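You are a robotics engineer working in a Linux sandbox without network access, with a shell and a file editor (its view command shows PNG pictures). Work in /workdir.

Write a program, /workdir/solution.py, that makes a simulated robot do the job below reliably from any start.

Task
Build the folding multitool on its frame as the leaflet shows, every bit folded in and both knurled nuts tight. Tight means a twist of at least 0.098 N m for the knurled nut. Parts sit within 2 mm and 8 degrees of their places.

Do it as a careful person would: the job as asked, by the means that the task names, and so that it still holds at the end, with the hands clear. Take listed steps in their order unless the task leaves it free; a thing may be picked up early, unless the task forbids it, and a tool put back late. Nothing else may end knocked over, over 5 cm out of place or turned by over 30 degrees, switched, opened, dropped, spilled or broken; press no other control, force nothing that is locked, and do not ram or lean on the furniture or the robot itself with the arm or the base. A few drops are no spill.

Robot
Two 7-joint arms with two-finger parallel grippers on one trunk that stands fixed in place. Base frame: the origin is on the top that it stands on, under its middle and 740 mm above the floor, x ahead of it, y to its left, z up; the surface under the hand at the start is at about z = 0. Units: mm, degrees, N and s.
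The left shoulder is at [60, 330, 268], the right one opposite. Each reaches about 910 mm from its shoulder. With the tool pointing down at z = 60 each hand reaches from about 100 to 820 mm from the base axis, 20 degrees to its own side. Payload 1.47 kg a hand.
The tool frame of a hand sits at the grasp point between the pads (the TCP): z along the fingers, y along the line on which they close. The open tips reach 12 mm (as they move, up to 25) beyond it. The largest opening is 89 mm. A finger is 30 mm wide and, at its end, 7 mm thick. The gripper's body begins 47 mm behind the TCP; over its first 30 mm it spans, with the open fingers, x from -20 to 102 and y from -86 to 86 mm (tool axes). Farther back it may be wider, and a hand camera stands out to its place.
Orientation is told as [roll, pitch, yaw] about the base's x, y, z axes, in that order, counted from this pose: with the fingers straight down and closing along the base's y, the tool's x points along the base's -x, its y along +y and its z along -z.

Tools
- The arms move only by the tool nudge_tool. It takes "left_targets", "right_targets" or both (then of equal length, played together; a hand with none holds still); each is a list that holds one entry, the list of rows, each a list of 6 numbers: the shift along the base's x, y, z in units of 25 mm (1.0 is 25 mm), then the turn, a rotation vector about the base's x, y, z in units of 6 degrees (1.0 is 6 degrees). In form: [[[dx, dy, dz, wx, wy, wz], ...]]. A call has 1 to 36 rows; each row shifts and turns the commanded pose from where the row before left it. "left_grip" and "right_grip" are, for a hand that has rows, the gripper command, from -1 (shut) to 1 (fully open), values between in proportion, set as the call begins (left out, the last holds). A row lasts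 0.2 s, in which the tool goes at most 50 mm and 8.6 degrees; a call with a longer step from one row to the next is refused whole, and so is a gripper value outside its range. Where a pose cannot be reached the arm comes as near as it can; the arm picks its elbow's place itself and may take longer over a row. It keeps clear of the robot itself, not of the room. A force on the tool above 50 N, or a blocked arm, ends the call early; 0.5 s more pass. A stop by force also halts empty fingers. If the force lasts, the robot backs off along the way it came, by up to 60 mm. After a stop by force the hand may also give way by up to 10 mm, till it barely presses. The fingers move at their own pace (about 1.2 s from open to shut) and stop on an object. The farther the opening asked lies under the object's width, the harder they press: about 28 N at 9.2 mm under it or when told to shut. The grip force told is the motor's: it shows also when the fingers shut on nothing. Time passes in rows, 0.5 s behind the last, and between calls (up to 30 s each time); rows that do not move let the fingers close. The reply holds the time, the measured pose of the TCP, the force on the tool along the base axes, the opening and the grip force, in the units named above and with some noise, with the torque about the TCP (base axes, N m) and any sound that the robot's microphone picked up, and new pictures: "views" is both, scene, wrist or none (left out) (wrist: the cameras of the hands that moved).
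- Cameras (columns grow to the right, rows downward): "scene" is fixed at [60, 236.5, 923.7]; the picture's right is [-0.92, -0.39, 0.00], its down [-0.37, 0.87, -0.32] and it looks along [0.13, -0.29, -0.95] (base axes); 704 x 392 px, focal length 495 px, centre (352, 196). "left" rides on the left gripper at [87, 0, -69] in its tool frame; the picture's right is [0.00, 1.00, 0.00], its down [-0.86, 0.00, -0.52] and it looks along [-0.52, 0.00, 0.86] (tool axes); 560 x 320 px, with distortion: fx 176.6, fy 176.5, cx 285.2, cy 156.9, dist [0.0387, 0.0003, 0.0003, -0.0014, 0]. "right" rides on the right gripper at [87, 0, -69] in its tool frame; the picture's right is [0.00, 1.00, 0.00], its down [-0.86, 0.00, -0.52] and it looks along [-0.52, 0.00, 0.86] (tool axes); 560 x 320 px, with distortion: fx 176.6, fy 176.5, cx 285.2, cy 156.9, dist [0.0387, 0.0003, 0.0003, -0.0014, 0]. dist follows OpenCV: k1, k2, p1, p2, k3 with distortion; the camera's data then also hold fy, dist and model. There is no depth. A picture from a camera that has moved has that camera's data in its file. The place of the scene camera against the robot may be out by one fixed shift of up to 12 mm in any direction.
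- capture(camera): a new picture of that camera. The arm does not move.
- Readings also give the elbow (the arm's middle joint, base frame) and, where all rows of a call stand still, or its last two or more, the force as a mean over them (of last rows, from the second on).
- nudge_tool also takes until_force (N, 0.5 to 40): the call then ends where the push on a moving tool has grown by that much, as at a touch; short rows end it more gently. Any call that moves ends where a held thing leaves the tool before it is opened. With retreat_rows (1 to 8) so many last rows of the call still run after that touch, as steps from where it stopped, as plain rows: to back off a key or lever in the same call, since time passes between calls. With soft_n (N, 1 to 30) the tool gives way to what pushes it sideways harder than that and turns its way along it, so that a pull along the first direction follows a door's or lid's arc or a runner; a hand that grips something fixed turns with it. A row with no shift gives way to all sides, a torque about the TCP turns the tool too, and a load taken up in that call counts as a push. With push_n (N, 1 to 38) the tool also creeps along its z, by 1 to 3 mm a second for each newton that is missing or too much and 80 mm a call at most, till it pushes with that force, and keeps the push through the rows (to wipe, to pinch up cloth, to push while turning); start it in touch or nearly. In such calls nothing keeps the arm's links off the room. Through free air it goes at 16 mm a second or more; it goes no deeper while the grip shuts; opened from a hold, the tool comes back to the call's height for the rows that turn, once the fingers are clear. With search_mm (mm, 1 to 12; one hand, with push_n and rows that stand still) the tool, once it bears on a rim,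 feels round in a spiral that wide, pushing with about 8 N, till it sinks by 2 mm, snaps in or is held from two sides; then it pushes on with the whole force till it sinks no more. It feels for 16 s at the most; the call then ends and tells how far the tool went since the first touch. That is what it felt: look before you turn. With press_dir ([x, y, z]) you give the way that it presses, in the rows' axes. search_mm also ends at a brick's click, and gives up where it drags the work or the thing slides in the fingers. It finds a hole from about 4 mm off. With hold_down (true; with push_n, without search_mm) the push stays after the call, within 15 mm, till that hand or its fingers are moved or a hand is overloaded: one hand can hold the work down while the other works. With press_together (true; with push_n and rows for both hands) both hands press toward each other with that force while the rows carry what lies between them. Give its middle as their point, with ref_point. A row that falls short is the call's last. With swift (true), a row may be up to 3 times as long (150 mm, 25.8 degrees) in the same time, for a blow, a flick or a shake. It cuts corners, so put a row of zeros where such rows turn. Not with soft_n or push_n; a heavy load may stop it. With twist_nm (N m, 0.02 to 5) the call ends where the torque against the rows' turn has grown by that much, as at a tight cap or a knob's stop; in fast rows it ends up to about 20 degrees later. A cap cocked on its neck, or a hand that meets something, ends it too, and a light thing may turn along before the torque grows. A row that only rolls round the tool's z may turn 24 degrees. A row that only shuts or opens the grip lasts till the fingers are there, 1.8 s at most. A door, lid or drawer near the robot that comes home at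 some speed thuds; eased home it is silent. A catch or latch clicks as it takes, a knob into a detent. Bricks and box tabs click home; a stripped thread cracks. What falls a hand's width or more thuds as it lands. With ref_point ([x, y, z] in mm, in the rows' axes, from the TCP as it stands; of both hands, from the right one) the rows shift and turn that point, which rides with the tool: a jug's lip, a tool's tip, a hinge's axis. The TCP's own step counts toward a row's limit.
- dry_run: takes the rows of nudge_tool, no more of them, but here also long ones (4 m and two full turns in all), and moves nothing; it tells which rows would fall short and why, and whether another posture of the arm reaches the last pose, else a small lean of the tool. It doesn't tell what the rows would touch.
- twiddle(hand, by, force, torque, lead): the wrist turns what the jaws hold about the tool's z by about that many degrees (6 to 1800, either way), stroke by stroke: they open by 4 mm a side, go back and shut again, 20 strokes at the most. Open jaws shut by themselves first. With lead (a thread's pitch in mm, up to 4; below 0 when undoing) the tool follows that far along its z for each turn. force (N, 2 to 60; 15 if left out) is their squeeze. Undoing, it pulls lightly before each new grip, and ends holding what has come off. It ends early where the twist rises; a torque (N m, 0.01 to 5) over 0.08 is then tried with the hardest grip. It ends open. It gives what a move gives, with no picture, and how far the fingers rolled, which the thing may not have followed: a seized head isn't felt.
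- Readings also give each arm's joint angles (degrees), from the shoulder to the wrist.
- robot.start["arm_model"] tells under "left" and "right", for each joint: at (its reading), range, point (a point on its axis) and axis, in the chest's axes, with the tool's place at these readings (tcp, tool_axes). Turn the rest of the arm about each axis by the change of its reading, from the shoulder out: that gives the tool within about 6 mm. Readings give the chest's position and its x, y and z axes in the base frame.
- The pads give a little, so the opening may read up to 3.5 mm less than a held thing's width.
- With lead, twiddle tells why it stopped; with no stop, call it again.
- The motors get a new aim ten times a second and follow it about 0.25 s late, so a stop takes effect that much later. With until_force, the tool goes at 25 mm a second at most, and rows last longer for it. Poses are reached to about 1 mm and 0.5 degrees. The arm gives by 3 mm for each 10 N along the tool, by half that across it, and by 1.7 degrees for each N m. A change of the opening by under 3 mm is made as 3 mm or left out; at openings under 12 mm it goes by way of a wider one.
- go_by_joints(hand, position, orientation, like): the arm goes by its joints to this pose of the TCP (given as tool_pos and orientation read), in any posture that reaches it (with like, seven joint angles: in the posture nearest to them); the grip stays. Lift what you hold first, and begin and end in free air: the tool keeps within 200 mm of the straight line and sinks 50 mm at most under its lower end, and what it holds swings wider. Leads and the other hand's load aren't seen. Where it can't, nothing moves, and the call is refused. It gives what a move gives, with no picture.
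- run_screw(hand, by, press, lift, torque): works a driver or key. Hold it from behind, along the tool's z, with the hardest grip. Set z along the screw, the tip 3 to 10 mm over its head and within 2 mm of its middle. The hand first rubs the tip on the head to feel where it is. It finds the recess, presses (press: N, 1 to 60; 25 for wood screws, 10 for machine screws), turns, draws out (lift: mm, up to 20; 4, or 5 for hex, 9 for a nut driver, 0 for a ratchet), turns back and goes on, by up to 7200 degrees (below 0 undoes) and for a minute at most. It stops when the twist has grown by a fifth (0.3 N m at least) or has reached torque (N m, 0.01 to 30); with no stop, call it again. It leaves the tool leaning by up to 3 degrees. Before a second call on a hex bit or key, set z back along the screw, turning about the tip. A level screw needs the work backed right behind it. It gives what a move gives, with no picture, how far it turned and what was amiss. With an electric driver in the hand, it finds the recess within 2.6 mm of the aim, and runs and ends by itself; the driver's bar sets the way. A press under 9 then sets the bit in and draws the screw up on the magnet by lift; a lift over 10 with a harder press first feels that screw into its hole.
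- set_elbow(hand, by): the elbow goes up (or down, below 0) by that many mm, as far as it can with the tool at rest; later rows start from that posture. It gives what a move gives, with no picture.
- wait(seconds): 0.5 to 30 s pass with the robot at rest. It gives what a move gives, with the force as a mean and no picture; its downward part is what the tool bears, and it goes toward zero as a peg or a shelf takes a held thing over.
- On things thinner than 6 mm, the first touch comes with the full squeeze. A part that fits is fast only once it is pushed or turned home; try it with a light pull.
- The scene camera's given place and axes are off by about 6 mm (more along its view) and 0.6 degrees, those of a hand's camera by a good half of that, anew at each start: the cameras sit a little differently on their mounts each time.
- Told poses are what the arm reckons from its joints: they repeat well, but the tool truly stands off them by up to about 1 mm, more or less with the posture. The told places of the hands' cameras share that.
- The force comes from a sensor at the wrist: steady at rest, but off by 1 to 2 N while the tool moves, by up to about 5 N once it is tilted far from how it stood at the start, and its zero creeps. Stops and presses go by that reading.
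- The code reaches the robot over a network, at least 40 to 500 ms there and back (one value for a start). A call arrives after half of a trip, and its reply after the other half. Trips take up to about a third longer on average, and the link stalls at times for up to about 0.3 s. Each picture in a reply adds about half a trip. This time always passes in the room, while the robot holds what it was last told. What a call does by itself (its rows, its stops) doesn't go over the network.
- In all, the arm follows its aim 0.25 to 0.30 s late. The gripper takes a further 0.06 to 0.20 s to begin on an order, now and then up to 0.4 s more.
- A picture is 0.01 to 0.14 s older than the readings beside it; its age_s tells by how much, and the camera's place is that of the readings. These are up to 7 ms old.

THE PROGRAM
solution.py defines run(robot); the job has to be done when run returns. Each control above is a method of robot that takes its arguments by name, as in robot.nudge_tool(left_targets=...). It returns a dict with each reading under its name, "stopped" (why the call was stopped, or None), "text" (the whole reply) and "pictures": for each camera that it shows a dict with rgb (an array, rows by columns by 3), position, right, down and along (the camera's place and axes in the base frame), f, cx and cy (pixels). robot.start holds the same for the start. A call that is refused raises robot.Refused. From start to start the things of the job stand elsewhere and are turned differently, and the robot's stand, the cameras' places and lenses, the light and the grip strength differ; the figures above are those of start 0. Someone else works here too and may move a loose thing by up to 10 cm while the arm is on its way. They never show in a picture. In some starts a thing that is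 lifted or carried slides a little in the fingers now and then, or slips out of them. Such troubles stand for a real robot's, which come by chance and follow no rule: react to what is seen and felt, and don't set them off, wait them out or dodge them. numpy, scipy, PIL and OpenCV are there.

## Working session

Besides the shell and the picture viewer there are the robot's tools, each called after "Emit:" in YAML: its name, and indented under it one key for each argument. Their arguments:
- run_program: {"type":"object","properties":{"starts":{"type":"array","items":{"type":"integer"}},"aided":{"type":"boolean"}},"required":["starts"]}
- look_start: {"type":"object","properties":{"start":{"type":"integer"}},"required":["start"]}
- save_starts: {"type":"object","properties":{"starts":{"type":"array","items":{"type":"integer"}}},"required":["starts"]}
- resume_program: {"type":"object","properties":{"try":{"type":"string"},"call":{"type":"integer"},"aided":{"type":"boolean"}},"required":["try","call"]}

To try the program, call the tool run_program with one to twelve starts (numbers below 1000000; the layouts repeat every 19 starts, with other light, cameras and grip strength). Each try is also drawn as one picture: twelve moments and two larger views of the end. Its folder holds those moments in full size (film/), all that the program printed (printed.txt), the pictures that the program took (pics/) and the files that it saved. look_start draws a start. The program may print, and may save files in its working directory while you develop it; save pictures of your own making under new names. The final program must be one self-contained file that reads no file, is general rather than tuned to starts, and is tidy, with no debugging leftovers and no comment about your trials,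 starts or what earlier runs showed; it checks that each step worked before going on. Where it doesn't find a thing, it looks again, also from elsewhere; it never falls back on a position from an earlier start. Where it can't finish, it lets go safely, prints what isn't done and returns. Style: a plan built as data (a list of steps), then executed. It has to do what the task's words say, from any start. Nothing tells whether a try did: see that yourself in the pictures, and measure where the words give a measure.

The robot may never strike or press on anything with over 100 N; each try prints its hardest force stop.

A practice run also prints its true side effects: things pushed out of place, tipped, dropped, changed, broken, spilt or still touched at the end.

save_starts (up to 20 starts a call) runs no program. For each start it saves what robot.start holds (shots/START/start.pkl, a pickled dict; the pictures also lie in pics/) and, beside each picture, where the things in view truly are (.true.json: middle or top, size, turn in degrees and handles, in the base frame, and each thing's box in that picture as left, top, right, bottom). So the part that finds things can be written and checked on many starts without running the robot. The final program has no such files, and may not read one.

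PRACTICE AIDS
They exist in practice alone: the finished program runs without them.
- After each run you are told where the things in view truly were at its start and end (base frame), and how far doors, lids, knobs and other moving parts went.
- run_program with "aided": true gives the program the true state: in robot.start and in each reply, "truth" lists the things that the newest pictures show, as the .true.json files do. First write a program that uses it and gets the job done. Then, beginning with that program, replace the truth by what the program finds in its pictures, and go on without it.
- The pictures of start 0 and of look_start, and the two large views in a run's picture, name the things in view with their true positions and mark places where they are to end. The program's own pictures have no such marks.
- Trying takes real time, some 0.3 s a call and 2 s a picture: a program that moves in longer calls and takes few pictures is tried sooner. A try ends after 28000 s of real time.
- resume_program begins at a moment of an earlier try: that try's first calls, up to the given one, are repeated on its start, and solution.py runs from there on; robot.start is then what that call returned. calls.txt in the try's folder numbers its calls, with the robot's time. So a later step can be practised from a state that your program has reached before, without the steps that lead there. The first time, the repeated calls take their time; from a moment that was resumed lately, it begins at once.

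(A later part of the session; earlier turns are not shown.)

```bash
cd /workdir; cat src/60_job.py
```

```text
# ---------------------------------------------------------------- the skills

LEFT, RIGHT = 1, -1
LAYER = 5.0
SNUG, SEATED, TIGHT, HARDEST = 0.03, 0.06, 0.11, 0.16  # a nut's twists in N m; the task asks for 0.098
LEAN_BACK, LEAN_FORWARD = 55.0, -20.0  # a hand's pitches for turning a thing over

# Where a camera stands (x, y) and which way its hand is turned, to look over the table.
LOOKOUTS = {'right': [(290, 150, -90), (290, -50, -90), (290, -230, -90)], 'left': [(290, 100, 90), (290, 280, 90)]}
SECOND_LOOKOUTS = {'right': [(350, -100, 90), (350, -330, 90), (230, 60, 0), (230, -130, 0)],
                   'left': [(350, 100, -90), (350, 330, -90), (230, 170, 0)]}
# Views of the holder that tell how a camera sits on its hand: turn, height, distance short of the holder.
CALIBRATION_VIEWS = [(0, CLEAR, -37), (0, CLEAR, 55), (0, 130, 90), (90, 130, 50), (90, CLEAR, 0), (180, 130, 90),
                     (180, CLEAR, 55), (180, CLEAR, -37)]

Grasp = namedtuple('Grasp', 'cost hand pose gap width proper')


def alike(grasp, other, within=8):
    return (other is not None and grasp.hand is other.hand and apart(grasp.pose.origin, other.pose.origin) < within
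            and abs(grasp.pose.spin - other.pose.spin) < 10 and abs(grasp.pose.tilt - other.pose.tilt) < 10)


class Job:
    def __init__(self, robot):
        self.robot, self.bench = robot, Bench()
        self.hands = [Hand(robot, 'right'), Hand(robot, 'left')]
        self.active = None
        self.planned, self.failed = None, []  # the grasp under way, and those that came to nothing
        self.bad_places = []  # where laying the held thing down has failed
        self.doubt = False  # whether the last part left the fingers before it was home
        self.middle = None  # the hand that has squared the bits up, and its pose then
        self.nuts = {}  # for each post that has a nut on it: the hand that turns it, and its place

    # ------------------------------------------------------------ getting about

    def route(self, hand, goal, gap):
        """A way to the goal that passes over everything and that the arm can follow, or None."""
        if self.active not in (None, hand):
            self.park(self.active)
        *climb, start = hand.way_up()
        end = hand.aloft(goal)
        nearest, height = min(CRAMPED, hand.outreach(start), hand.outreach(end)) - 10, max(start.origin[2], end.origin[2])
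        hubs = [[lifted(place, height)] for place in ((300, 0), (240, -hand.side * 130), (300, hand.side * 300))]
        for vias in ([], *hubs):
            way = [start, *(Pose(via, pose.spin, pose.lean) for via in vias for pose in (start, end)), end, goal]
            if all(self.bench.admits(pose, gap) and hand.outreach(pose) > nearest for pose in waypoints(way, 30, 15)[1:]):
                hindrance = hand.hindrance(*climb, *way)
                if not hindrance:
                    return climb + way
                if 'no clear posture' in hindrance:
                    break
        return None

    def travel(self, hand, goal, gap=None):
        way = self.route(hand, goal, gap or hand.gap)
        if way is None:
            self.park(hand)
            way = self.route(hand, goal, gap or hand.gap)
        if way is None:
            raise Trouble(f'the {hand.name} arm finds no way to {goal.origin.round()}')
        self.active = hand
        hand.sweep(way[:-1], gap)
        hand.move(goal, step=25, gap=gap)

    def park(self, hand):
        rest = Pose((350, hand.side * 400, 170), hand.side * 135)
        self.active = hand
        hand.sweep(self.route(hand, rest, hand.gap) or [*hand.way_up(), rest])
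        self.active = None

    def unwind(self, hand):
        if abs(hand.joints[2]) > 90:
            self.travel(hand, Pose((350, -hand.side * 70, 170), hand.side * 90))
            hand.unwind_shoulder()

    def get_ready(self):
        """Have both hands empty and both arms in an easy posture."""
        for hand in self.hands:
            if hand.load:
                self.lay_down(hand)
            self.unwind(hand)

    def idle_hand(self):
        """The hand that is at work, with nothing in it."""
        self.get_ready()
        return self.active or self.hands[0]

    def withdraw(self):
        for hand in reversed(self.hands):
            self.park(hand)

    # ------------------------------------------------------------ looking

    def overlook(self, hand, x, y, yaw):
        self.travel(hand, hand.looking_at((x, y), yaw, 170))
        if not hand.load and hand.gap < WIDE_OPEN - 3:
            hand.grip(WIDE_OPEN)
        return hand.look()

    def find_holder(self, hand):
        for x, y, yaw in [(290, y, hand.side * 90) for y in -hand.side * np.array([130, 40, 220, -50, -140])]:
            view = self.overlook(hand, x, y, yaw)
            for _, frame in HOLDER.spot(view, lifted((x, y), HOLDER_TOP), 300)[:5]:
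                frame = HOLDER.search([frame.turned(angle) for angle in range(-6, 7, 2)], disc(9, 1.5), [view])
                frame = HOLDER.fit(frame, [view], (0, 1, 2, 5))
                corners = view.project(frame.outer(lattice((-60, 60), (-20, 20))))
                if HOLDER.merit(frame, [view])[0] > 0.65 and view.shows(corners).all():
                    self.bench.holder = Frame.level(lifted(frame.origin, HOLDER_TOP), frame.yaw % 180)
                    return
        if self.bench.holder is None:
            raise Trouble('the frame and its holder are not to be seen')

    def calibrate_camera(self, hand):
        holder, views = self.bench.holder, []
        for angle, z, back in CALIBRATION_VIEWS:
            yaw = holder.yaw + (0 if hand.side > 0 else 180) + hand.side * angle
            self.travel(hand, hand.looking_at(holder.origin, yaw, z, back), WIDE_OPEN)
            views.append(hand.look())
        mount, holder = calibrate(views, holder)
        if np.sort([HOLDER.merit(holder, [view])[0] for view in views])[1] < 0.52:
            raise Trouble(f'the views of the {hand.name} camera do not agree')
        hand.mount, self.bench.holder = mount, holder

    def survey(self, lookouts):
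        hands = sorted(self.hands, key=lambda hand: hand is not self.active)
        return [self.overlook(hand, *place) for hand in hands for place in lookouts[hand.name]]

    def get_bearings(self):
        """Find the holder, learn how the cameras sit and note where the parts lie."""
        views = []
        for hand in self.hands:
            hand.mount, hand.board_colour = np.zeros(6), None
            self.find_holder(hand)
            self.calibrate_camera(hand)
            views += [self.overlook(hand, *place) for place in LOOKOUTS[hand.name]]
        self.bench.take_stock(views, KINDS.values())

    def look_for(self, kind):
        self.bench.take_stock(self.survey(LOOKOUTS), [kind])

    def find(self, kind):
        """The loose thing to try next for a part of this kind, looking again and from elsewhere if none is known."""
        views = []
        for lookouts, least in ((LOOKOUTS, 0.45), (SECOND_LOOKOUTS, 0.45), (None, 0.0)):
            things = [thing for thing in self.bench.likely(kind) if thing.score > least]
            if things:
                return min(things, key=lambda thing: apart(thing.frame.origin, self.bench.holder.origin))
            if lookouts:
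                views += self.survey(lookouts)
                self.bench.take_stock(views, [kind])
        raise Trouble(f'no {kind.name} is to be seen')

    def viewpoints(self, thing, grasp):
        """Poses near a grasp that show the thing from above and from the side."""
        hand, hover = grasp.hand, grasp.hand.aloft(grasp.pose)
        yaw, back, pitch = hover.spin, 26 if thing.kind.shape.period else 0, 0
        if hover.tilt > 1:
            yaw, back, pitch = bearing(hover.axes[:, 2]), -15, 12
        for angle, more in ((0, 0), (0, 30), (25, 0), (-25, 0), *product((45, -45, 90, -90, 135, -135, 180), [0])):
            above = hand.aloft(hand.looking_at(thing.frame.origin, yaw + angle, CLEAR, back + more, pitch))
            if hand.outreach(above) > min(CRAMPED, hand.outreach(hover)) and self.route(hand, above, grasp.gap):
                return above, hover
        return hover.drawn_back(30), hover

    def inspect(self, thing, grasp):
        """Measure a thing and its neighbours with the hand that is to take it."""
        hand, place, views = grasp.hand, thing.frame.origin, []
        for pose in self.viewpoints(thing, grasp):
            self.travel(hand, pose, grasp.gap)
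            views.append(hand.look())
        if not self.bench.measure(thing, views):
            self.bench.dismiss(thing)
            raise Trouble(f'the {thing.kind.name} is not where it was seen')
        for kind in KINDS.values():
            for other in self.bench.likely(kind):
                if other is not thing and other.score < 1 and apart(other.body(), place).min() < 32:
                    self.bench.measure(other, views)

    # ------------------------------------------------------------ picking up and laying down

    def stances(self, thing):
        """Ways to set the fingers: (yaw, pitch, where the thing's waist comes on the pads, extra cost).

        The hand leans to turn a thing over or to get at one near the robot; it then takes it at the pads' lowest corner.
        """
        shape, place = thing.shape, thing.frame.origin
        column = min(COLUMNS, key=lambda column: apart(column, place))
        cramped = apart(column, place) < 200
        anyway = (bearing(place - column) if cramped else self.bench.holder.yaw) + np.arange(0, 360, 15)
        yaws = [(thing.frame.yaw + 180, 0), (thing.frame.yaw, 3 * (shape.period == 360))] if shape.period else product(anyway, [0])

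        def leaning(pitch, cost, shy=0.0, under=-0.8):
            from_corner = [-np.sign(pitch) * shy, 0, shape.thick - shape.waist + under]
            return pitch, [15 * np.sign(pitch), 0, 0] + turn([0, -pitch, 0]) @ from_corner, cost

        if shape.up[2] < 0:
            ways = [leaning(LEAN_BACK, 0), (0, (0, 0, 2.5), 30)]
        elif shape.up[2] == 0:
            ways = [(0, (x, 0, 3.5), 10 - x) for x in (10, 0)]
        else:
            depths = (1.9,) if shape is NUT else (shape.waist + 0.5, shape.waist - 1.2)
            ways = [(0, (x, 0, depth), abs(x) / 3 - depth) for x, depth in product((0, -6, 6, -11, 11), depths)]
        if cramped:
            corner = (3.4, -0.8) if shape.thick > 10 else (0.0, 1.2)
            ways += [leaning(pitch, 8 + abs(pitch) / 10 + 10 * (shape.up[2] <= 0), *corner) for pitch in (-20, -32, 40, 55, 65)]
        weight = 8 if shape.up[2] == 0 else 1
        return [(yaw, pitch, pad, weight * twist + cost) for (yaw, twist), (pitch, pad, cost) in product(yaws, ways)]

    def grasps(self, thing, before):
        """All ways to take a thing, each with its cost."""
        place, shape = thing.frame.origin, thing.shape
        obstacles = self.bench.obstacles(but=thing)
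        obstacles = obstacles[apart(obstacles, place) < 200]
        for (x, width), (yaw, pitch, pad, cost), spare in product(thing.kind.holds, self.stances(thing), (11, 6)):
            waist, gap = thing.frame.outer([x, 0, -shape.waist]), width + spare
            pose = Pose.pitched(waist, yaw, pitch)
            pose = pose.shifted(-pose.axes @ pad)
            lift = max(0, self.bench.ground(waist) + 0.8 - pose.outer(hand_hull(gap))[:, 2].min())
            pose = pose.shifted(lift * UP)
            if not self.bench.admits(pose, gap):
                continue
            room = clearance(pose.inner(obstacles), gap, width)
            up = pose.seeing(thing.frame).axes @ shape.up
            proper = x == 0 and up[2] > 0.98 and abs(up[0]) < 0.06 and (shape is not NUT or (pad[0] == 0 and lift < 1))
            crowding = np.interp(room, (-2, 0.4, 1.2, 4), (130, 40, 5.6, 0))
            cost += crowding + 15 * (x != 0) + abs(x) / 20 + 12 / spare + 2 * lift + 6 * (not proper)
            for hand in self.hands:
                grasp = Grasp(cost, hand, Pose(pose.origin, hand.spin_for(yaw, pose.origin), pose.lean), gap, width, proper)
                distance = hand.outreach(pose)
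                if distance > CRAMPED - 30:
                    strain = distance / 100 + 15 * (distance < CRAMPED) + abs(grasp.pose.spin - hand.side * 90) / 60
                    habit = 15 * sum(alike(grasp, other) for other in self.failed) - 3 * alike(grasp, before, 30)
                    yield grasp._replace(cost=cost + strain + habit + (hand is not self.active))

    def choose_grasp(self, thing, before=None):
        refused = set()
        for grasp in sorted(self.grasps(thing, before), key=lambda grasp: grasp.cost):
            posture = grasp.hand, round(grasp.pose.spin), round(grasp.pose.tilt)
            if posture not in refused and self.route(grasp.hand, grasp.pose, grasp.gap):
                self.planned = grasp
                return grasp
            refused.add(posture)
        self.bench.dismiss(thing)
        raise Trouble(f'the {thing.kind.name} lies out of reach')

    def approach(self, kind):
        """Find a part and hover over it. Gives the thing and the way to take it."""
        thing = self.find(kind)
        grasp = self.choose_grasp(thing)
        for _ in range(3):
            self.inspect(thing, grasp)
            before, grasp = grasp, self.choose_grasp(thing, grasp)
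            if grasp.hand is before.hand and abs(grasp.pose.spin - before.pose.spin) < 35:
                break
        return thing, grasp

    def take(self, thing, grasp):
        """Grip a thing and lift it. Tells whether it sits right for fitting.

        Where the fingers have been held up before, the thing is not lying as it seems, and they shut as deep as they get.
        """
        hand, pose, name = grasp.hand, grasp.pose, thing.kind.name
        short = pose.inner(thing.body())[:, 2].max() + 5
        self.travel(hand, hand.aloft(pose), grasp.gap)
        touched = hand.move(pose.drawn_back(short + 2), step=5, touch=6) or hand.close_in(pose, short, 0, 5)
        shortfall = pose.inner(hand.pose.origin)[2]
        deep = shortfall < (1.5 if touched else 3)
        if not deep and (shortfall > 8 or all(apart(other.pose.origin, pose.origin) > 15 for other in self.failed)):
            raise Trouble(f'the fingers do not get down beside the {name}')
        if touched:
            hand.move(hand.aim.shifted(1.0 * UP))
        hand.grip(0)
        if hand.gap < 2:
            raise Trouble(f'the fingers missed the {name}')
        seat = hand.pose.seeing(thing.frame)
        if grasp.proper:
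            seat = Frame.level(seat.outer(-thing.shape.waist * UP) * [1, 0, 1] + thing.shape.waist * UP, seat.yaw)
        if hand.move(hand.aim.shifted(4 * UP), step=1.5, touch=6) and hand.gap > 2:
            self.bench.dismiss(thing)
            raise Trouble(f'what was taken for the {name} does not lift')
        hand.load = Thing(thing.kind, seat, shape=thing.shape)
< truncated lines 285-330 >
...n(self, hand):
        self.unwind(hand)
        held, width = hand.load, hand.load.kind.holds[0][1]
        on_edge = hand.gap < width - 4
        pose = next((pose for pose in self.resting_poses(hand, 44 if on_edge else 8) if self.route(hand, pose, hand.gap)), None)
        if pose is None:
            raise Trouble(f'there is no room to lay the {held.kind.name} down')
        self.bad_places.append(pose.origin)
        self.travel(hand, pose.shifted(8 * UP))
        hand.move(pose, step=1.0, touch=3)
        self.bad_places.clear()
        lying = hand.pose.carrying(held.frame)
        up = lying.axes @ held.shape.up
        shape = min(held.kind.shapes, key=lambda shape: abs(shape.up[2] - up[2]))
        frame = Frame.level(lifted(lying.origin, BOARD_TOP + shape.thick), lying.yaw if shape.up[2] else bearing(up))
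        self.bench.loose.append(Thing(held.kind, frame, 2.0, shape))
        self.let_go(hand)
        if on_edge:
            self.topple(hand, pose, width)

    # ------------------------------------------------------------ fitting

    def sight_post(self, hand, side, yaw):
        """Look at a post from straight above. Gives its tip and the view."""
        for _ in range(2):
            self.travel(hand, hand.looking_at(self.bench.post(side), yaw))
            view = hand.look()
            holder = HOLDER.search([self.bench.holder], disc(4, 0.8), [view])
            guess = Frame.level(self.bench.post(side) + holder.origin - self.bench.holder.origin, 0)
            post = POST.fit(POST.search([guess], disc(2, 0.4), [view]), [view], (0, 1))
            if HOLDER.merit(holder, [view])[0] > 0.35:
                if apart(holder.origin, self.bench.holder.origin) > 1.5:
                    self.bench.holder = holder
                return post.origin, view
            self.find_holder(hand)
        raise Trouble('the post is not where it was')

    def check_seat(self, hand, view):
        """See that the held part has not slid in the fingers."""
        held = hand.load
        expected = hand.pose.carrying(held.frame)
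        turns = [expected.turned(angle) for angle in (range(-9, 10, 3) if held.shape.period == 360 else [0])]
        near, far = (held.shape.search(turns, np.outer(np.arange(-span, span + 0.1, 0.4), hand.pose.axes[:, 0]), [view])
                     for span in (1.2, 8))
        if held.shape.merit(far, [view])[0] > held.shape.merit(near, [view])[0] + 0.1:
            raise Trouble(f'the {held.kind.name} has slid in the fingers')
        seen = held.shape.fit(near, [view], (0, 1, 5) if held.shape.period else (0, 1))
        if held.shape.period == 360:
            held.frame = held.frame.turned(expected.seeing(seen).yaw)
        return seen

    def aim_at_post(self, hand, side):
        """The pose that has the held part's foot on the tip of its post (side 0: of both), or the empty fingers' tips."""
        held = hand.load

        def hand_yaw(axis):
            if held and held.shape.period == 360:
                return axis + 90 + 90 * side - held.frame.yaw
            return axis + 90 - 90 * hand.side

        tips = []
        for post in [side] if side else [-hand.side, hand.side]:
            tip, view = self.sight_post(hand, post, hand_yaw(self.bench.holder.yaw))
            if held:
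                self.check_seat(hand, view)
            tips.append(tip)
        axis = self.bench.holder.yaw if side else bearing((tips[1] - tips[0]) * hand.side)
        pose = Pose(np.mean(tips, 0), hand.spin_for(hand_yaw(axis), tips[0]))
        return pose.shifted(-pose.axes @ held.frame.outer(-held.shape.thick * UP)) if held else pose

    def lower_onto_post(self, hand, side, depth):
        """Lower the held part till it is that far down the post. Gives the pose at the tip and the force in free air."""
        pose = self.aim_at_post(hand, side)
        self.travel(hand, pose.drawn_back(6))
        unloaded = hand.sideways_force()
        hand.close_in(pose, 6, -5, 5)
        hand.work_down(pose.origin[2] - depth - 0.9)
        if hand.pose.origin[2] > pose.origin[2] - depth + 0.2:
            raise Trouble(f'the {hand.load.kind.name} does not go onto the post')
        return pose, unloaded

    def reach_down(self, hand, pose, gap):
        """Come straight down to a pose with the fingers that far apart. Tells whether they touch something."""
        self.travel(hand, pose.at_height(CLEAR), gap)
        return hand.close_in(pose, CLEAR - pose.origin[2], 0, 5)

    def feel_height(self, hand, pose, gap):
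        """The height at which the finger tips touch on their way down to a pose."""
        self.reach_down(hand, pose, gap)
        height = hand.pose.origin[2]
        hand.rise()
        return height

    def feel_width(self, hand, pose, gap):
        """Come down to a pose and shut the fingers. Gives the gap that is left, or the whole one if they are held up."""
        if not self.reach_down(hand, pose, gap):
            hand.grip(0)
        width = hand.gap
        self.let_go(hand)
        return width

    def slide_home(self, hand, z, unloaded):
        """Slide the held part down its post and let go of it just short of the height z of the finger tips."""
        hand.work_down(z + 5, 1.6)
        hand.work_down(z + 1.2)
        if hand.pose.origin[2] > z + 3:
            raise Trouble(f'the {hand.load.kind.name} jams on the post')
        if hand.pose.origin[2] < z + 0.7 or not hand.on_aim:
            hand.move(hand.aim.at_height(z + 1.4))
        hand.ease(unloaded)
        self.let_go(hand)

    def thread(self, name, side, level):
        """Put a part on its post and slide it down to its level. One that slips away over the post may still land on it."""
        hand = self.pick(KINDS[name])
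        self.doubt = True
        try:
            pose, unloaded = self.lower_onto_post(hand, side, 3)
            self.slide_home(hand, pose.origin[2] + HOLDER_TOP + level * LAYER - POST_TOP, unloaded)
            self.doubt = False
        except Trouble:
            if hand.load or apart(hand.pose.origin, self.bench.post(side)) > 15:
                raise
            self.let_go(hand)

    def sees_on_post(self, hand, shape, side, top):
        """Whether a part of this shape shows round a post, at this height."""
        tip, view = self.sight_post(hand, side, hand.aim.spin)
        frames = [Frame.level(lifted(tip, top), yaw) for yaw in range(0, max(shape.period, 1), 3)]
        seen = shape.search(frames, disc(1.2, 0.4), [view])
        ring = sample(view.tinted(shape.tint), view.project(seen.outer(arc(0, 4.6, 0)[0])))
        return shape.merit(seen, [view])[0] > 0.55 and ring.mean() > 0.1

    def feels_on_post(self, hand, kind, side, foot):
        """Whether what the fingers find round a post is as high and as wide as a part of this kind."""
        pose = self.aim_at_post(hand, side).shifted(10 * side * self.bench.holder.axes[:, 0]).at_height(foot + 1.2)
        width = kind.holds[0][1]
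        return (abs(self.feel_height(hand, pose, 8.5) - foot - kind.shape.thick) < 1.5
                and abs(self.feel_width(hand, pose, width + 10) - width) < 2.5)

    def check_fitted(self, name, side, level):
        """A part is on its post if two of three agree: it was slid home, it is seen there, it is felt there."""
        hand, kind, foot = self.idle_hand(), KINDS[name], HOLDER_TOP + level * LAYER
        top = foot + kind.shape.thick
        signs = [not self.doubt, not side or self.sees_on_post(hand, kind.shape, side, top)]
        if not (all(signs) or (any(signs) and self.feels_on_post(hand, kind, side or LEFT, foot))):
            self.look_for(kind)
            raise Fault(f'the {name} is not on its post')
        self.bench.missing[kind] -= 1
        self.bench.stack_top = top

    def sight_bit(self, hand, shape, folded):
        """The frame of the topmost bit, which is near the given one if it is folded in."""
        self.travel(hand, hand.looking_at(self.bench.holder.origin, hand.aim.spin, back=30), 25)
        view = hand.look()
        for turns in (range(-24, 25), range(-180, 180, 2)):
            frames = [folded.turned(angle).moved([0, 0, 0, 0, droop, 0]) for angle in turns for droop in (0, 5)]
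            seen = shape.fit(shape.search(frames, disc(1.2, 0.6), [view]), [view])
            if shape.merit(seen, [view])[0] > 0.35:
                return seen
        raise Trouble('the bit is not to be seen on its post')

    def straighten(self, name, side):
        """See that the topmost bit points at the other post; else lift it a little, so that its tip is free, and swing it in."""
        hand, kind = self.idle_hand(), KINDS[name]
        folded = Frame.level(lifted(self.bench.post(side), self.bench.stack_top), self.bench.holder.yaw + 90 + 90 * side)
        seen = self.sight_bit(hand, kind.shape, folded)
        skew = wrap(seen.yaw - folded.yaw)
        if abs(skew) < 2.8:
            return
        place = lifted(seen.origin, self.bench.stack_top - LAYER + 1.2)
        pose = Pose(place, hand.spin_for(self.bench.holder.yaw + 90 - 90 * hand.side, place) + skew)
        self.travel(hand, pose.at_height(CLEAR), 25)
        unloaded = hand.sideways_force()
        if hand.close_in(pose, CLEAR - place[2], 0, 5):
            raise Trouble(f'the fingers met something beside the {name}')
        hand.grip(0)
        hand.move(hand.aim.shifted(5 * UP), step=1.0, touch=10)
        hand.move(Pose(hand.aim.origin, hand.aim.spin - skew))
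        hand.work_down(place[2] + 0.6)
        hand.ease(unloaded)
        self.let_go(hand)
        if abs(wrap(self.sight_bit(hand, kind.shape, folded).yaw - folded.yaw)) > 2.8:
            raise Trouble(f'the {name} is not folded in')

    def pinch(self, hand, pose):
        """Shut the fingers on the stack from both sides. Gives the gap that is left."""
        self.travel(hand, pose.drawn_back(self.bench.stack_top + 6 - pose.origin[2]), 60)
        if hand.move(pose, step=2, touch=5):
            raise Trouble('something lies beside the bits')
        hand.grip(0)
        gap = hand.gap
        self.let_go(hand)
        return gap

    def fold_in(self):
        """Square the bits up between the fingers."""
        hand = self.idle_hand()
        self.middle = hand, self.aim_at_post(hand, 0).at_height(HOLDER_TOP + 2)
        if self.pinch(*self.middle) > 8:
            raise Trouble('a bit sticks out')

    def tuck_in(self, edge):
        """Push the bits back under the plate. Where the hand leans out over an edge, its finger gets in beneath it."""
        self.get_ready()
        hand, pose = self.middle
        if edge:
            lean = -30 * edge * self.bench.holder.axes[:, 0]
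            pose = Pose(lifted(pose.origin, self.bench.stack_top - PLATE.thick / 2), pose.spin, lean).drawn_back(-7.5)
        if self.pinch(hand, pose) > 17.5:
            raise Trouble('a bit does not go under the plate')

    def start_nut(self, side):
        """Set a nut on a bare post, give it its first turns and feel that it is there. One that slips may be, too."""
        if side in self.nuts:
            return
        hand = self.pick(KINDS['nut'])
        try:
            post = self.lower_onto_post(hand, side, 1.0)[0].carrying(hand.load.frame).origin
        except Dropped:
            post = self.bench.post(side)
        self.nuts[side] = hand, post
        self.bench.missing[KINDS['nut']] -= 1
        if hand.load:
            hand.load = None
            hand.twiddle(540, SEATED)
        self.let_go(hand)
        self.nut_height(side)

    def straddle_nut(self, hand, post, z):
        pose = Pose(lifted(post, z), hand.spin_for(self.bench.holder.yaw + 90 - 90 * hand.side, post))
        if self.reach_down(hand, pose, 26):
            raise Trouble('the fingers meet something beside the nut')

    def resists(self, side, angle, twist):
        """Turn a nut that far, unless it resists with that twist. The hand settles on the nut, which tells its place."""
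        hand, post = self.nuts[side]
        hand.move(Pose(lifted(post, self.bench.stack_top + 2.2 + THREAD_PITCH * angle / 360), hand.aim.spin), step=3)
        stop = hand.twiddle(angle, twist)
        self.nuts[side] = hand, (post + hand.pose.origin) / 2
        return 'torque' in stop

    def nut_height(self, side):
        """How far a nut stands above its seat, by touch."""
        hand, post = self.nuts[side]
        proud = self.feel_height(hand, Pose(lifted(post, POST_TOP + 1), hand.aim.spin), 0.1) - self.bench.stack_top - NUT.thick
        if proud < -1.8:
            del self.nuts[side]
            self.bench.missing[KINDS['nut']] += 1
            raise Dropped(KINDS['nut'])
        return proud

    def screw_down(self, side, tight):
        """Run a nut down to its seat and test its height. One that is to be tight is turned hard, and its twist tested."""
        self.start_nut(side)
        hand, post = self.nuts[side]
        self.straddle_nut(hand, post, self.bench.stack_top + 4)
        firm = any(self.resists(side, 540, SEATED if tight else SNUG) for _ in range(6))
        if firm and tight:
            self.resists(side, 90, HARDEST)
            firm = self.resists(side, 45, TIGHT)
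        self.let_go(hand)
        if self.nut_height(side) > 1.5 or not firm:
            raise Trouble('the nut does not come tight')

    def slacken(self, side):
        """Undo a nut a little, so that the bits on its post turn freely."""
        if side in self.nuts:
            hand, post = self.nuts[side]
            self.straddle_nut(hand, post, self.bench.stack_top + 2.2)
            hand.grip(0)
            if abs(hand.gap - KINDS['nut'].holds[0][1]) > 3:
                raise Trouble('the fingers missed the nut')
            hand.move(Pose(hand.aim.origin, hand.aim.spin + 135))
            self.let_go(hand)

    def check_bits(self):
        """See from above that no bit shows beside the plate. What glare feigns in one view is gone in the other."""
        hand, holder = self.idle_hand(), self.bench.holder

        def shows(edge, back):
            self.travel(hand, hand.looking_at(holder.outer([0, 7 * edge, 0]), holder.yaw + 90 - 90 * hand.side, back=back), 25)
            return protrusion(hand.look(), holder, edge, self.bench.stack_top - PLATE.thick - LAYER / 2) > 1.0

        if any(shows(edge, 22) and shows(edge, 38) for edge in (-1, 1)):
            raise Fault('a bit sticks out beside the plate')

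    # ------------------------------------------------------------ mending

    def recover(self, trouble):
        """Leave the working hand empty and clear of everything."""
        hand = self.active
        if self.planned:
            self.failed.append(self.planned)
            self.planned = None
        if hand is None:
            return
        if isinstance(trouble, Dropped):
            hand.rise()
            self.look_for(trouble.kind)
        elif hand.load:
            hand.rise()
            self.lay_down(hand)
        else:
            self.let_go(hand)
```

```bash
cd /workdir; cat dev/exp22.py; cat src/70_plan.py; cat dev/build.sh; grep "CYC\|UNDO" runs/062_start{145,146,147,149,39}/log.txt | grep "before\| on " | cut -c1-160
```

```text
def bits_now(hand):
    T = hand.robot.capture(camera=hand.name).get('truth', [])
    v = {t['name'][0] if 'bit' in t['name'] else 'F': round((t['yaw'] + 180) % 180 - 90) for t in T if 'bit' in t['name'] and t['centre'][2] > 29 or 'frame' in t['name']}
    nuts = [(t['yaw'], t['centre'], t['tilt']) for t in T if 'nut' in t['name'] and t['centre'][2] > 50]
    return ' '.join('%s%d' % x for x in sorted(v.items())) + ' | %s' % nuts
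def cycles(job):
    rng = np.random.default_rng(int(abs(job.hands[0].camera.origin[0] * 1e6 + job.bench.holder.origin[0] * 1e3)))
    hand = job.pick(KINDS['nut'])
    pose = job.aim_at_post(hand, LEFT)
    hand.load = None
    spin, place, z = pose.spin, pose.origin, pose.origin[2]
    todo = [(v, dx) for v in range(5) for dx in (-0.6, 0.6)]
    for k in rng.permutation(10):
        v, dx = todo[k]
        note = lambda what: log('CYC', v, dx, what, bits_now(hand), '| F', (hand.force - unloaded).round(1), 'z %.1f' % hand.pose.origin[2])
        pose = Pose(lifted(place + [dx, 0, 0], z), spin)
        job.travel(hand, pose.drawn_back(6))
        unloaded = hand.sideways_force()
        note('before')
        hand.close_in(pose, 6, -5, 5)
        hand.work_down(z - 1.9)
        note('on')
        if v == 0:
            hand.twiddle(360, SEATED); note('twiddled')
        elif v == 1:
            hand.move(Pose(hand.aim.origin - 0.4 * UP, hand.aim.spin - 170)); hand.sideways_force(); note('turned')
            hand.ease(unloaded); note('eased')
            hand.grip(24); note('opened')
        elif v == 2:
            hand.ease(unloaded); hand.grip(24); note('opened')
            hand.twiddle(360, SNUG); note('twiddled')
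        elif v == 3:
            low = hand.aim
            hand.ease(unloaded); hand.grip(24); note('opened')
            hand.move(hand.aim.at_height(80), step=4); hand.grip(0.1)
            hand.move(hand.aim.at_height(70), step=1, touch=3)
            a = hand.aim
            hand.nudge([Pose(a.origin, a.spin - 8 * i) for i in range(1, 22)], push_n=4); note('rubbed')
            hand.move(hand.aim.at_height(80), step=4); hand.grip(26)
            hand.move(Pose(low.origin, hand.aim.spin), step=3)
        elif v == 4:
            hand.ease(unloaded); hand.twiddle(360, SNUG); note('twiddled')
        reply = hand.robot.twiddle(hand=hand.name, by=-900, force=7.5, lead=-0.8); st = hand.read(reply)
        log('UNDO', v, st, [x for x in reply['text'].split('\n') if 'rolled' in x])
        place = (place + hand.pose.origin) / 2
        note('undone')
        hand.grip(0)
        if hand.move(hand.aim.shifted(4 * UP), step=1, touch=6) or hand.gap < 13:
            log('CYC stuck or lost', hand.gap); return
        hand.move(hand.aim.at_height(z + 12), step=4)
@hook(globals(), 'make_plan')
def _(old):
    return [*old()[:10], Step('cycles', cycles, vital=False, tries=1)]


# ---------------------------------------------------------------- the plan

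# Nothing can follow a vital step that fails. A check's remedy lists the steps that put right what it finds.
Step = namedtuple('Step', 'words skill arguments vital remedy tries', defaults=[(), True, (), 12])
POSTS = {LEFT: 'left', RIGHT: 'right'}
LEAFLET = [('blue', LEFT), ('green', RIGHT), ('red', LEFT), ('purple', RIGHT), ('orange', LEFT)]  # from the frame up


def fitting(words, *arguments):
    put = Step(words, Job.thread, arguments)
    return put, put._replace(skill=Job.check_fitted, remedy=[put])


def make_plan():
    stack = []
    for level, (colour, side) in enumerate(LEAFLET):
        stack += [*fitting(f'put the {colour} bit on the {POSTS[side]} post', f'{colour} bit', side, level),
                  Step(f'fold the {colour} bit in', Job.straighten, (f'{colour} bit', side)),
                  *fitting(f'put a spacer on the {POSTS[-side]} post', 'spacer', -side, level)]
    # Turning a nut hard jolts the frame, so the bits on the other post are clamped first.
    nuts = [Step('start a nut on the left post', Job.start_nut, (LEFT,), vital=False),
            Step('run the left nut down', Job.screw_down, (LEFT, False), vital=False),
            Step('start a nut on the right post', Job.start_nut, (RIGHT,), vital=False),
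            Step('tighten the right nut', Job.screw_down, (RIGHT, True), vital=False),
            Step('tighten the left nut', Job.screw_down, (LEFT, True), vital=False)]
    slacken = [Step(f'slacken the {name} nut', Job.slacken, (side,), tries=3) for side, name in POSTS.items()]
    tuck_in = [Step('push the bits back under the plate', Job.tuck_in, (edge,), vital=False, tries=2) for edge in (0, -1, 1, 0)]
    check = Step('have every bit folded in under the plate', Job.check_bits, vital=False, remedy=tuck_in, tries=3)
    return [Step('clear the view', Job.withdraw), Step('find the frame and the parts', Job.get_bearings), *stack,
            Step('square the bits up', Job.fold_in),
            *fitting('put the side plate on both posts', 'plate', 0, len(LEAFLET)), check, *nuts,
            check._replace(words='have every bit still folded in', remedy=[*slacken, *tuck_in, *nuts]),
            Step('take the hands away', Job.withdraw)]


def attempt(job, action, *arguments):
    """Do something; give the trouble that it met, if any."""
    try:
        action(job, *arguments)
    except (Trouble, job.robot.Refused) as trouble:
        return trouble
    return None


def carry_out(job, step):
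    """Try a step till it works. Gives the steps that stay undone."""
    trouble, undone = None, []
    for _ in range(step.tries):
        if isinstance(trouble, Fault):
            undone = execute(job, step.remedy)
            if any(other.vital for other in undone):
                break
        trouble = mishap = attempt(job, step.skill, *step.arguments)
        if trouble is None:
            return undone
        print(f'{step.words}: {trouble}')
        while isinstance(mishap := attempt(job, Job.recover, mishap), Dropped):
            print(f'{step.words}: {mishap}')
    return [*undone, step]


def execute(job, steps):
    """Carry out steps in their order. Gives those that stay undone."""
    undone = []
    for index, step in enumerate(steps):
        undone += carry_out(job, step)
        if any(other.vital for other in undone):
            return undone + steps[index + 1:]
    return undone


def run(robot):
    job = Job(robot)
    undone = execute(job, make_plan())
    if undone:
        attempt(job, Job.get_ready)
        attempt(job, Job.withdraw)
        print('Not done: ' + '; '.join(dict.fromkeys(step.words for step in undone)))
    else:
        print('The multitool is built, with every bit folded in and both nuts tight.')
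#!/bin/bash
cd /workdir; cat src/*.py > /tmp/sol.py
for f in "$@"; do cat dev/$f.py >> /tmp/sol.py; done
python3 -m py_compile /tmp/sol.py && cp /tmp/sol.py solution.py; python3 -m pyflakes /tmp/sol.py 2>/dev/null | grep -v "redefinition"
runs/062_start145/log.txt:CYC 2 0.6 before F0 b0 g1 | [(67.0, [260.0, -19.0, 77.0], 1)] | F [0.  0.  0.2] z 73.2
runs/062_start145/log.txt:CYC 2 0.6 on F0 b0 g1 | [(67.0, [261.0, -18.0, 69.0], 1)] | F [0.  0.2 0.7] z 65.6
runs/062_start145/log.txt:CYC 1 -0.6 before F1 b-7 g66 | [(71.0, [260.0, -11.0, 75.0], 7)] | F [0.  0.  0.1] z 72.8
runs/062_start145/log.txt:CYC 1 -0.6 on F1 b-7 g67 | [(71.0, [259.0, -12.0, 68.0], 7)] | F [-0.2 -0.3  2.6] z 65.8
runs/062_start145/log.txt:UNDO 1 the grip shut on nothing ['fingers rolled: -350.0']
runs/062_start146/log.txt:CYC 2 -0.6 before F0 b0 g1 | [(-51.0, [311.0, 134.0, 76.0], 0)] | F [0.  0.  0.1] z 71.7
runs/062_start146/log.txt:CYC 2 -0.6 on F0 b-1 g1 | [(-42.0, [310.0, 132.0, 69.0], 0)] | F [ 0.2 -0.3  0.6] z 64.5
runs/062_start146/log.txt:CYC 1 0.6 before F0 b0 g1 | [(-42.0, [311.0, 133.0, 77.0], 0)] | F [ 0.   0.  -0.4] z 71.5
runs/062_start146/log.txt:CYC 1 0.6 on F0 b-1 g0 | [(-42.0, [310.0, 132.0, 69.0], 0)] | F [-0.3  0.6  0.5] z 63.8
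runs/062_start146/log.txt:CYC 1 -0.6 before F0 b-1 g1 | [(-42.0, [311.0, 132.0, 76.0], 0)] | F [0. 0. 0.] z 71.2
runs/062_start146/log.txt:CYC 1 -0.6 on F0 b0 g1 | [(-42.0, [310.0, 132.0, 69.0], 0)] | F [0.1 0.2 0.4] z 64.2
runs/062_start146/log.txt:CYC 0 -0.6 before F0 b0 g1 | [(-42.0, [310.0, 131.0, 77.0], 0)] | F [ 0.   0.  -0.1] z 71.7
runs/062_start146/log.txt:CYC 0 -0.6 on F0 b0 g1 | [(-42.0, [310.0, 132.0, 69.0], 0)] | F [-0.5 -0.4  0.3] z 64.2
runs/062_start146/log.txt:CYC 0 0.6 before F51 b51 g52 | [(138.0, [310.0, 131.0, 76.0], 0)] | F [ 0.   0.  -0.7] z 71.4
runs/062_start146/log.txt:CYC 0 0.6 on F56 b56 g57 | [(137.0, [311.0, 132.0, 72.0], 0)] | F [ 0.5 -0.5  7.2] z 65.5
runs/062_start147/log.txt:CYC 3 -0.6 before F0 b0 g0 | [(18.0, [260.0, -18.0, 76.0], 0)] | F [ 0.   0.  -0.7] z 72.7
runs/062_start147/log.txt:CYC 3 -0.6 on F0 b0 g0 | [(18.0, [260.0, -18.0, 69.0], 0)] | F [-0.3 -0.4 -0.1] z 65.0
runs/062_start147/log.txt:CYC 0 -0.6 before F0 b0 g0 | [(45.0, [259.0, -19.0, 76.0], 1)] | F [ 0.   0.  -0.5] z 72.2
runs/062_start147/log.txt:CYC 0 -0.6 on F0 b-3 g4 | [(44.0, [260.0, -18.0, 69.0], 0)] | F [0.  0.3 0.1] z 64.7
runs/062_start147/log.txt:CYC 0 0.6 before F1 b-2 g4 | [(44.0, [260.0, -17.0, 77.0], 1)] | F [ 0.   0.  -0.7] z 72.8
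runs/062_start147/log.txt:CYC 0 0.6 on F0 b1 g1 | [(43.0, [260.0, -18.0, 69.0], 0)] | F [-0.4  0.4  0. ] z 64.6
runs/062_start147/log.txt:CYC 1 -0.6 before F0 b1 g1 | [(-137.0, [259.0, -17.0, 76.0], 2)] | F [ 0.   0.  -0.5] z 72.4
runs/062_start147/log.txt:CYC 1 -0.6 on F1 b1 g12 | [(-137.0, [260.0, -18.0, 69.0], 2)] | F [0.4 0.4 7.4] z 63.2
runs/062_start147/log.txt:CYC 1 0.6 before F0 b0 g12 | [(-137.0, [261.0, -17.0, 79.0], 2)] | F [ 0.   0.  -0.3] z 72.7
runs/062_start147/log.txt:CYC 1 0.6 on F0 b0 g7 | [(-137.0, [260.0, -17.0, 69.0], 1)] | F [-0.2  0.  -0.3] z 62.4
runs/062_start147/log.txt:CYC 2 -0.6 before F1 b1 g8 | [(-137.0, [259.0, -18.0, 79.0], 0)] | F [ 0.   0.  -0.5] z 72.7
runs/062_start147/log.txt:CYC 2 -0.6 on F1 b1 g8 | [(-138.0, [260.0, -18.0, 69.0], 0)] | F [ 0.1 -0.1  1.6] z 61.8
runs/062_start147/log.txt:CYC 3 0.6 before F0 b0 g8 | [(-138.0, [260.0, -18.0, 79.0], 0)] | F [ 0.   0.  -0.9] z 72.8
runs/062_start147/log.txt:CYC 3 0.6 on F0 b0 g8 | [(-138.0, [260.0, -19.0, 72.0], 1)] | F [-0.4  0.5  2.3] z 65.6
runs/062_start147/log.txt:CYC 4 0.6 before F-50 b-50 g-42 | [(-102.0, [263.0, -9.0, 84.0], 10)] | F [ 0.  0. -1.] z 73.0
runs/062_start147/log.txt:CYC 4 0.6 on F-50 b-50 g-42 | [(-102.0, [263.0, -9.0, 75.0], 9)] | F [ 0.1 -0.5  0.5] z 64.3
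runs/062_start149/log.txt:CYC 2 0.6 before F1 b1 g0 | [(-51.0, [310.0, 82.0, 77.0], 0)] | F [0.  0.  0.7] z 73.9
runs/062_start149/log.txt:CYC 2 0.6 on F0 b2 g-6 | [(-50.0, [310.0, 82.0, 69.0], 0)] | F [-0.5 -0.   0.9] z 65.8
runs/062_start149/log.txt:CYC 0 -0.6 before F1 b2 g-6 | [(134.0, [308.0, 82.0, 76.0], 0)] | F [0.  0.  0.9] z 73.6
runs/062_start149/log.txt:CYC 0 -0.6 on F0 b2 g-2 | [(134.0, [309.0, 82.0, 69.0], 1)] | F [-1.   1.   3.5] z 66.3
runs/062_start149/log.txt:CYC 3 0.6 before F0 b1 g-2 | [(-45.0, [310.0, 81.0, 73.0], 0)] | F [0.  0.  1.1] z 73.7
runs/062_start149/log.txt:CYC 3 0.6 on F0 b4 g-9 | [(-46.0, [311.0, 82.0, 69.0], 1)] | F [-1.3 -0.2  8.6] z 73.2
runs/062_start39/log.txt:CYC 0 0.6 before F0 b0 g1 | [(-104.0, [310.0, 33.0, 77.0], 0)] | F [0. 0. 0.] z 72.1
runs/062_start39/log.txt:CYC 0 0.6 on F0 b2 g-19 | [(-104.0, [311.0, 33.0, 69.0], 0)] | F [-0.1 -0.3  0.3] z 64.3
runs/062_start39/log.txt:CYC 4 -0.6 before F1 b2 g-19 | [(-103.0, [310.0, 32.0, 76.0], 0)] | F [ 0.   0.  -0.3] z 71.8
runs/062_start39/log.txt:CYC 4 -0.6 on F1 b2 g-19 | [(-103.0, [310.0, 32.0, 69.0], 0)] | F [0.6 1.2 2. ] z 65.0
runs/062_start39/log.txt:CYC 1 0.6 before F0 b2 g-19 | [(-103.0, [310.0, 34.0, 76.0], 0)] | F [ 0.   0.  -0.1] z 72.5
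runs/062_start39/log.txt:CYC 1 0.6 on F0 b0 g-15 | [(-103.0, [310.0, 33.0, 69.0], 0)] | F [-0.1 -1.2  2.8] z 65.3
runs/062_start39/log.txt:CYC 1 -0.6 before F1 b1 g-14 | [(-103.0, [310.0, 33.0, 77.0], 0)] | F [0.  0.  0.1] z 72.2
runs/062_start39/log.txt:CYC 1 -0.6 on F0 b-2 g-10 | [(-103.0, [309.0, 33.0, 69.0], 1)] | F [-0.  -0.5  0.5] z 64.2
runs/062_start39/log.txt:CYC 4 0.6 before F1 b-1 g-10 | [(-102.0, [309.0, 32.0, 77.0], 0)] | F [0.  0.  0.1] z 72.4
runs/062_start39/log.txt:CYC 4 0.6 on F0 b-1 g-15 | [(-103.0, [310.0, 32.0, 69.0], 0)] | F [ 0.2 -0.3  0.6] z 64.5
runs/062_start39/log.txt:CYC 3 -0.6 before F0 b-1 g-15 | [(-102.0, [309.0, 33.0, 76.0], 1)] | F [0.  0.  0.4] z 72.6
runs/062_start39/log.txt:CYC 3 -0.6 on F0 b-1 g-12 | [(-102.0, [310.0, 33.0, 69.0], 1)] | F [2.8 0.3 2.9] z 65.1
runs/062_start39/log.txt:CYC 2 -0.6 before F1 b-1 g-12 | [(-69.0, [309.0, 33.0, 76.0], 0)] | F [0. 0. 0.] z 72.1
runs/062_start39/log.txt:CYC 2 -0.6 on F1 b-2 g-13 | [(-78.0, [309.0, 33.0, 69.0], 2)] | F [0.7 1.8 2.1] z 65.0
runs/062_start39/log.txt:CYC 3 0.6 before F1 b-2 g-15 | [(-78.0, [309.0, 33.0, 76.0], 2)] | F [0.  0.  0.1] z 72.4
runs/062_start39/log.txt:CYC 3 0.6 on F0 b-1 g-15 | [(-77.0, [310.0, 31.0, 69.0], 3)] | F [ 0.2 -0.3  8.1] z 63.4
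runs/062_start39/log.txt:CYC 2 0.6 before F0 b-2 g-13 | [(-18.0, [309.0, 31.0, 78.0], 3)] | F [0.  0.  0.4] z 72.7
runs/062_start39/log.txt:CYC 2 0.6 on F0 b-3 g-14 | [(-18.0, [310.0, 30.0, 69.0], 2)] | F [-0.4 -0.3  1.2] z 63.2
runs/062_start39/log.txt:CYC 0 -0.6 before F0 b-2 g-15 | [(-18.0, [310.0, 29.0, 75.0], 3)] | F [0.  0.  0.5] z 72.0
runs/062_start39/log.txt:CYC 0 -0.6 on F0 b-2 g-15 | [(-17.0, [310.0, 29.0, 69.0], 3)] | F [-0.1 -0.7  8.3] z 63.0
```

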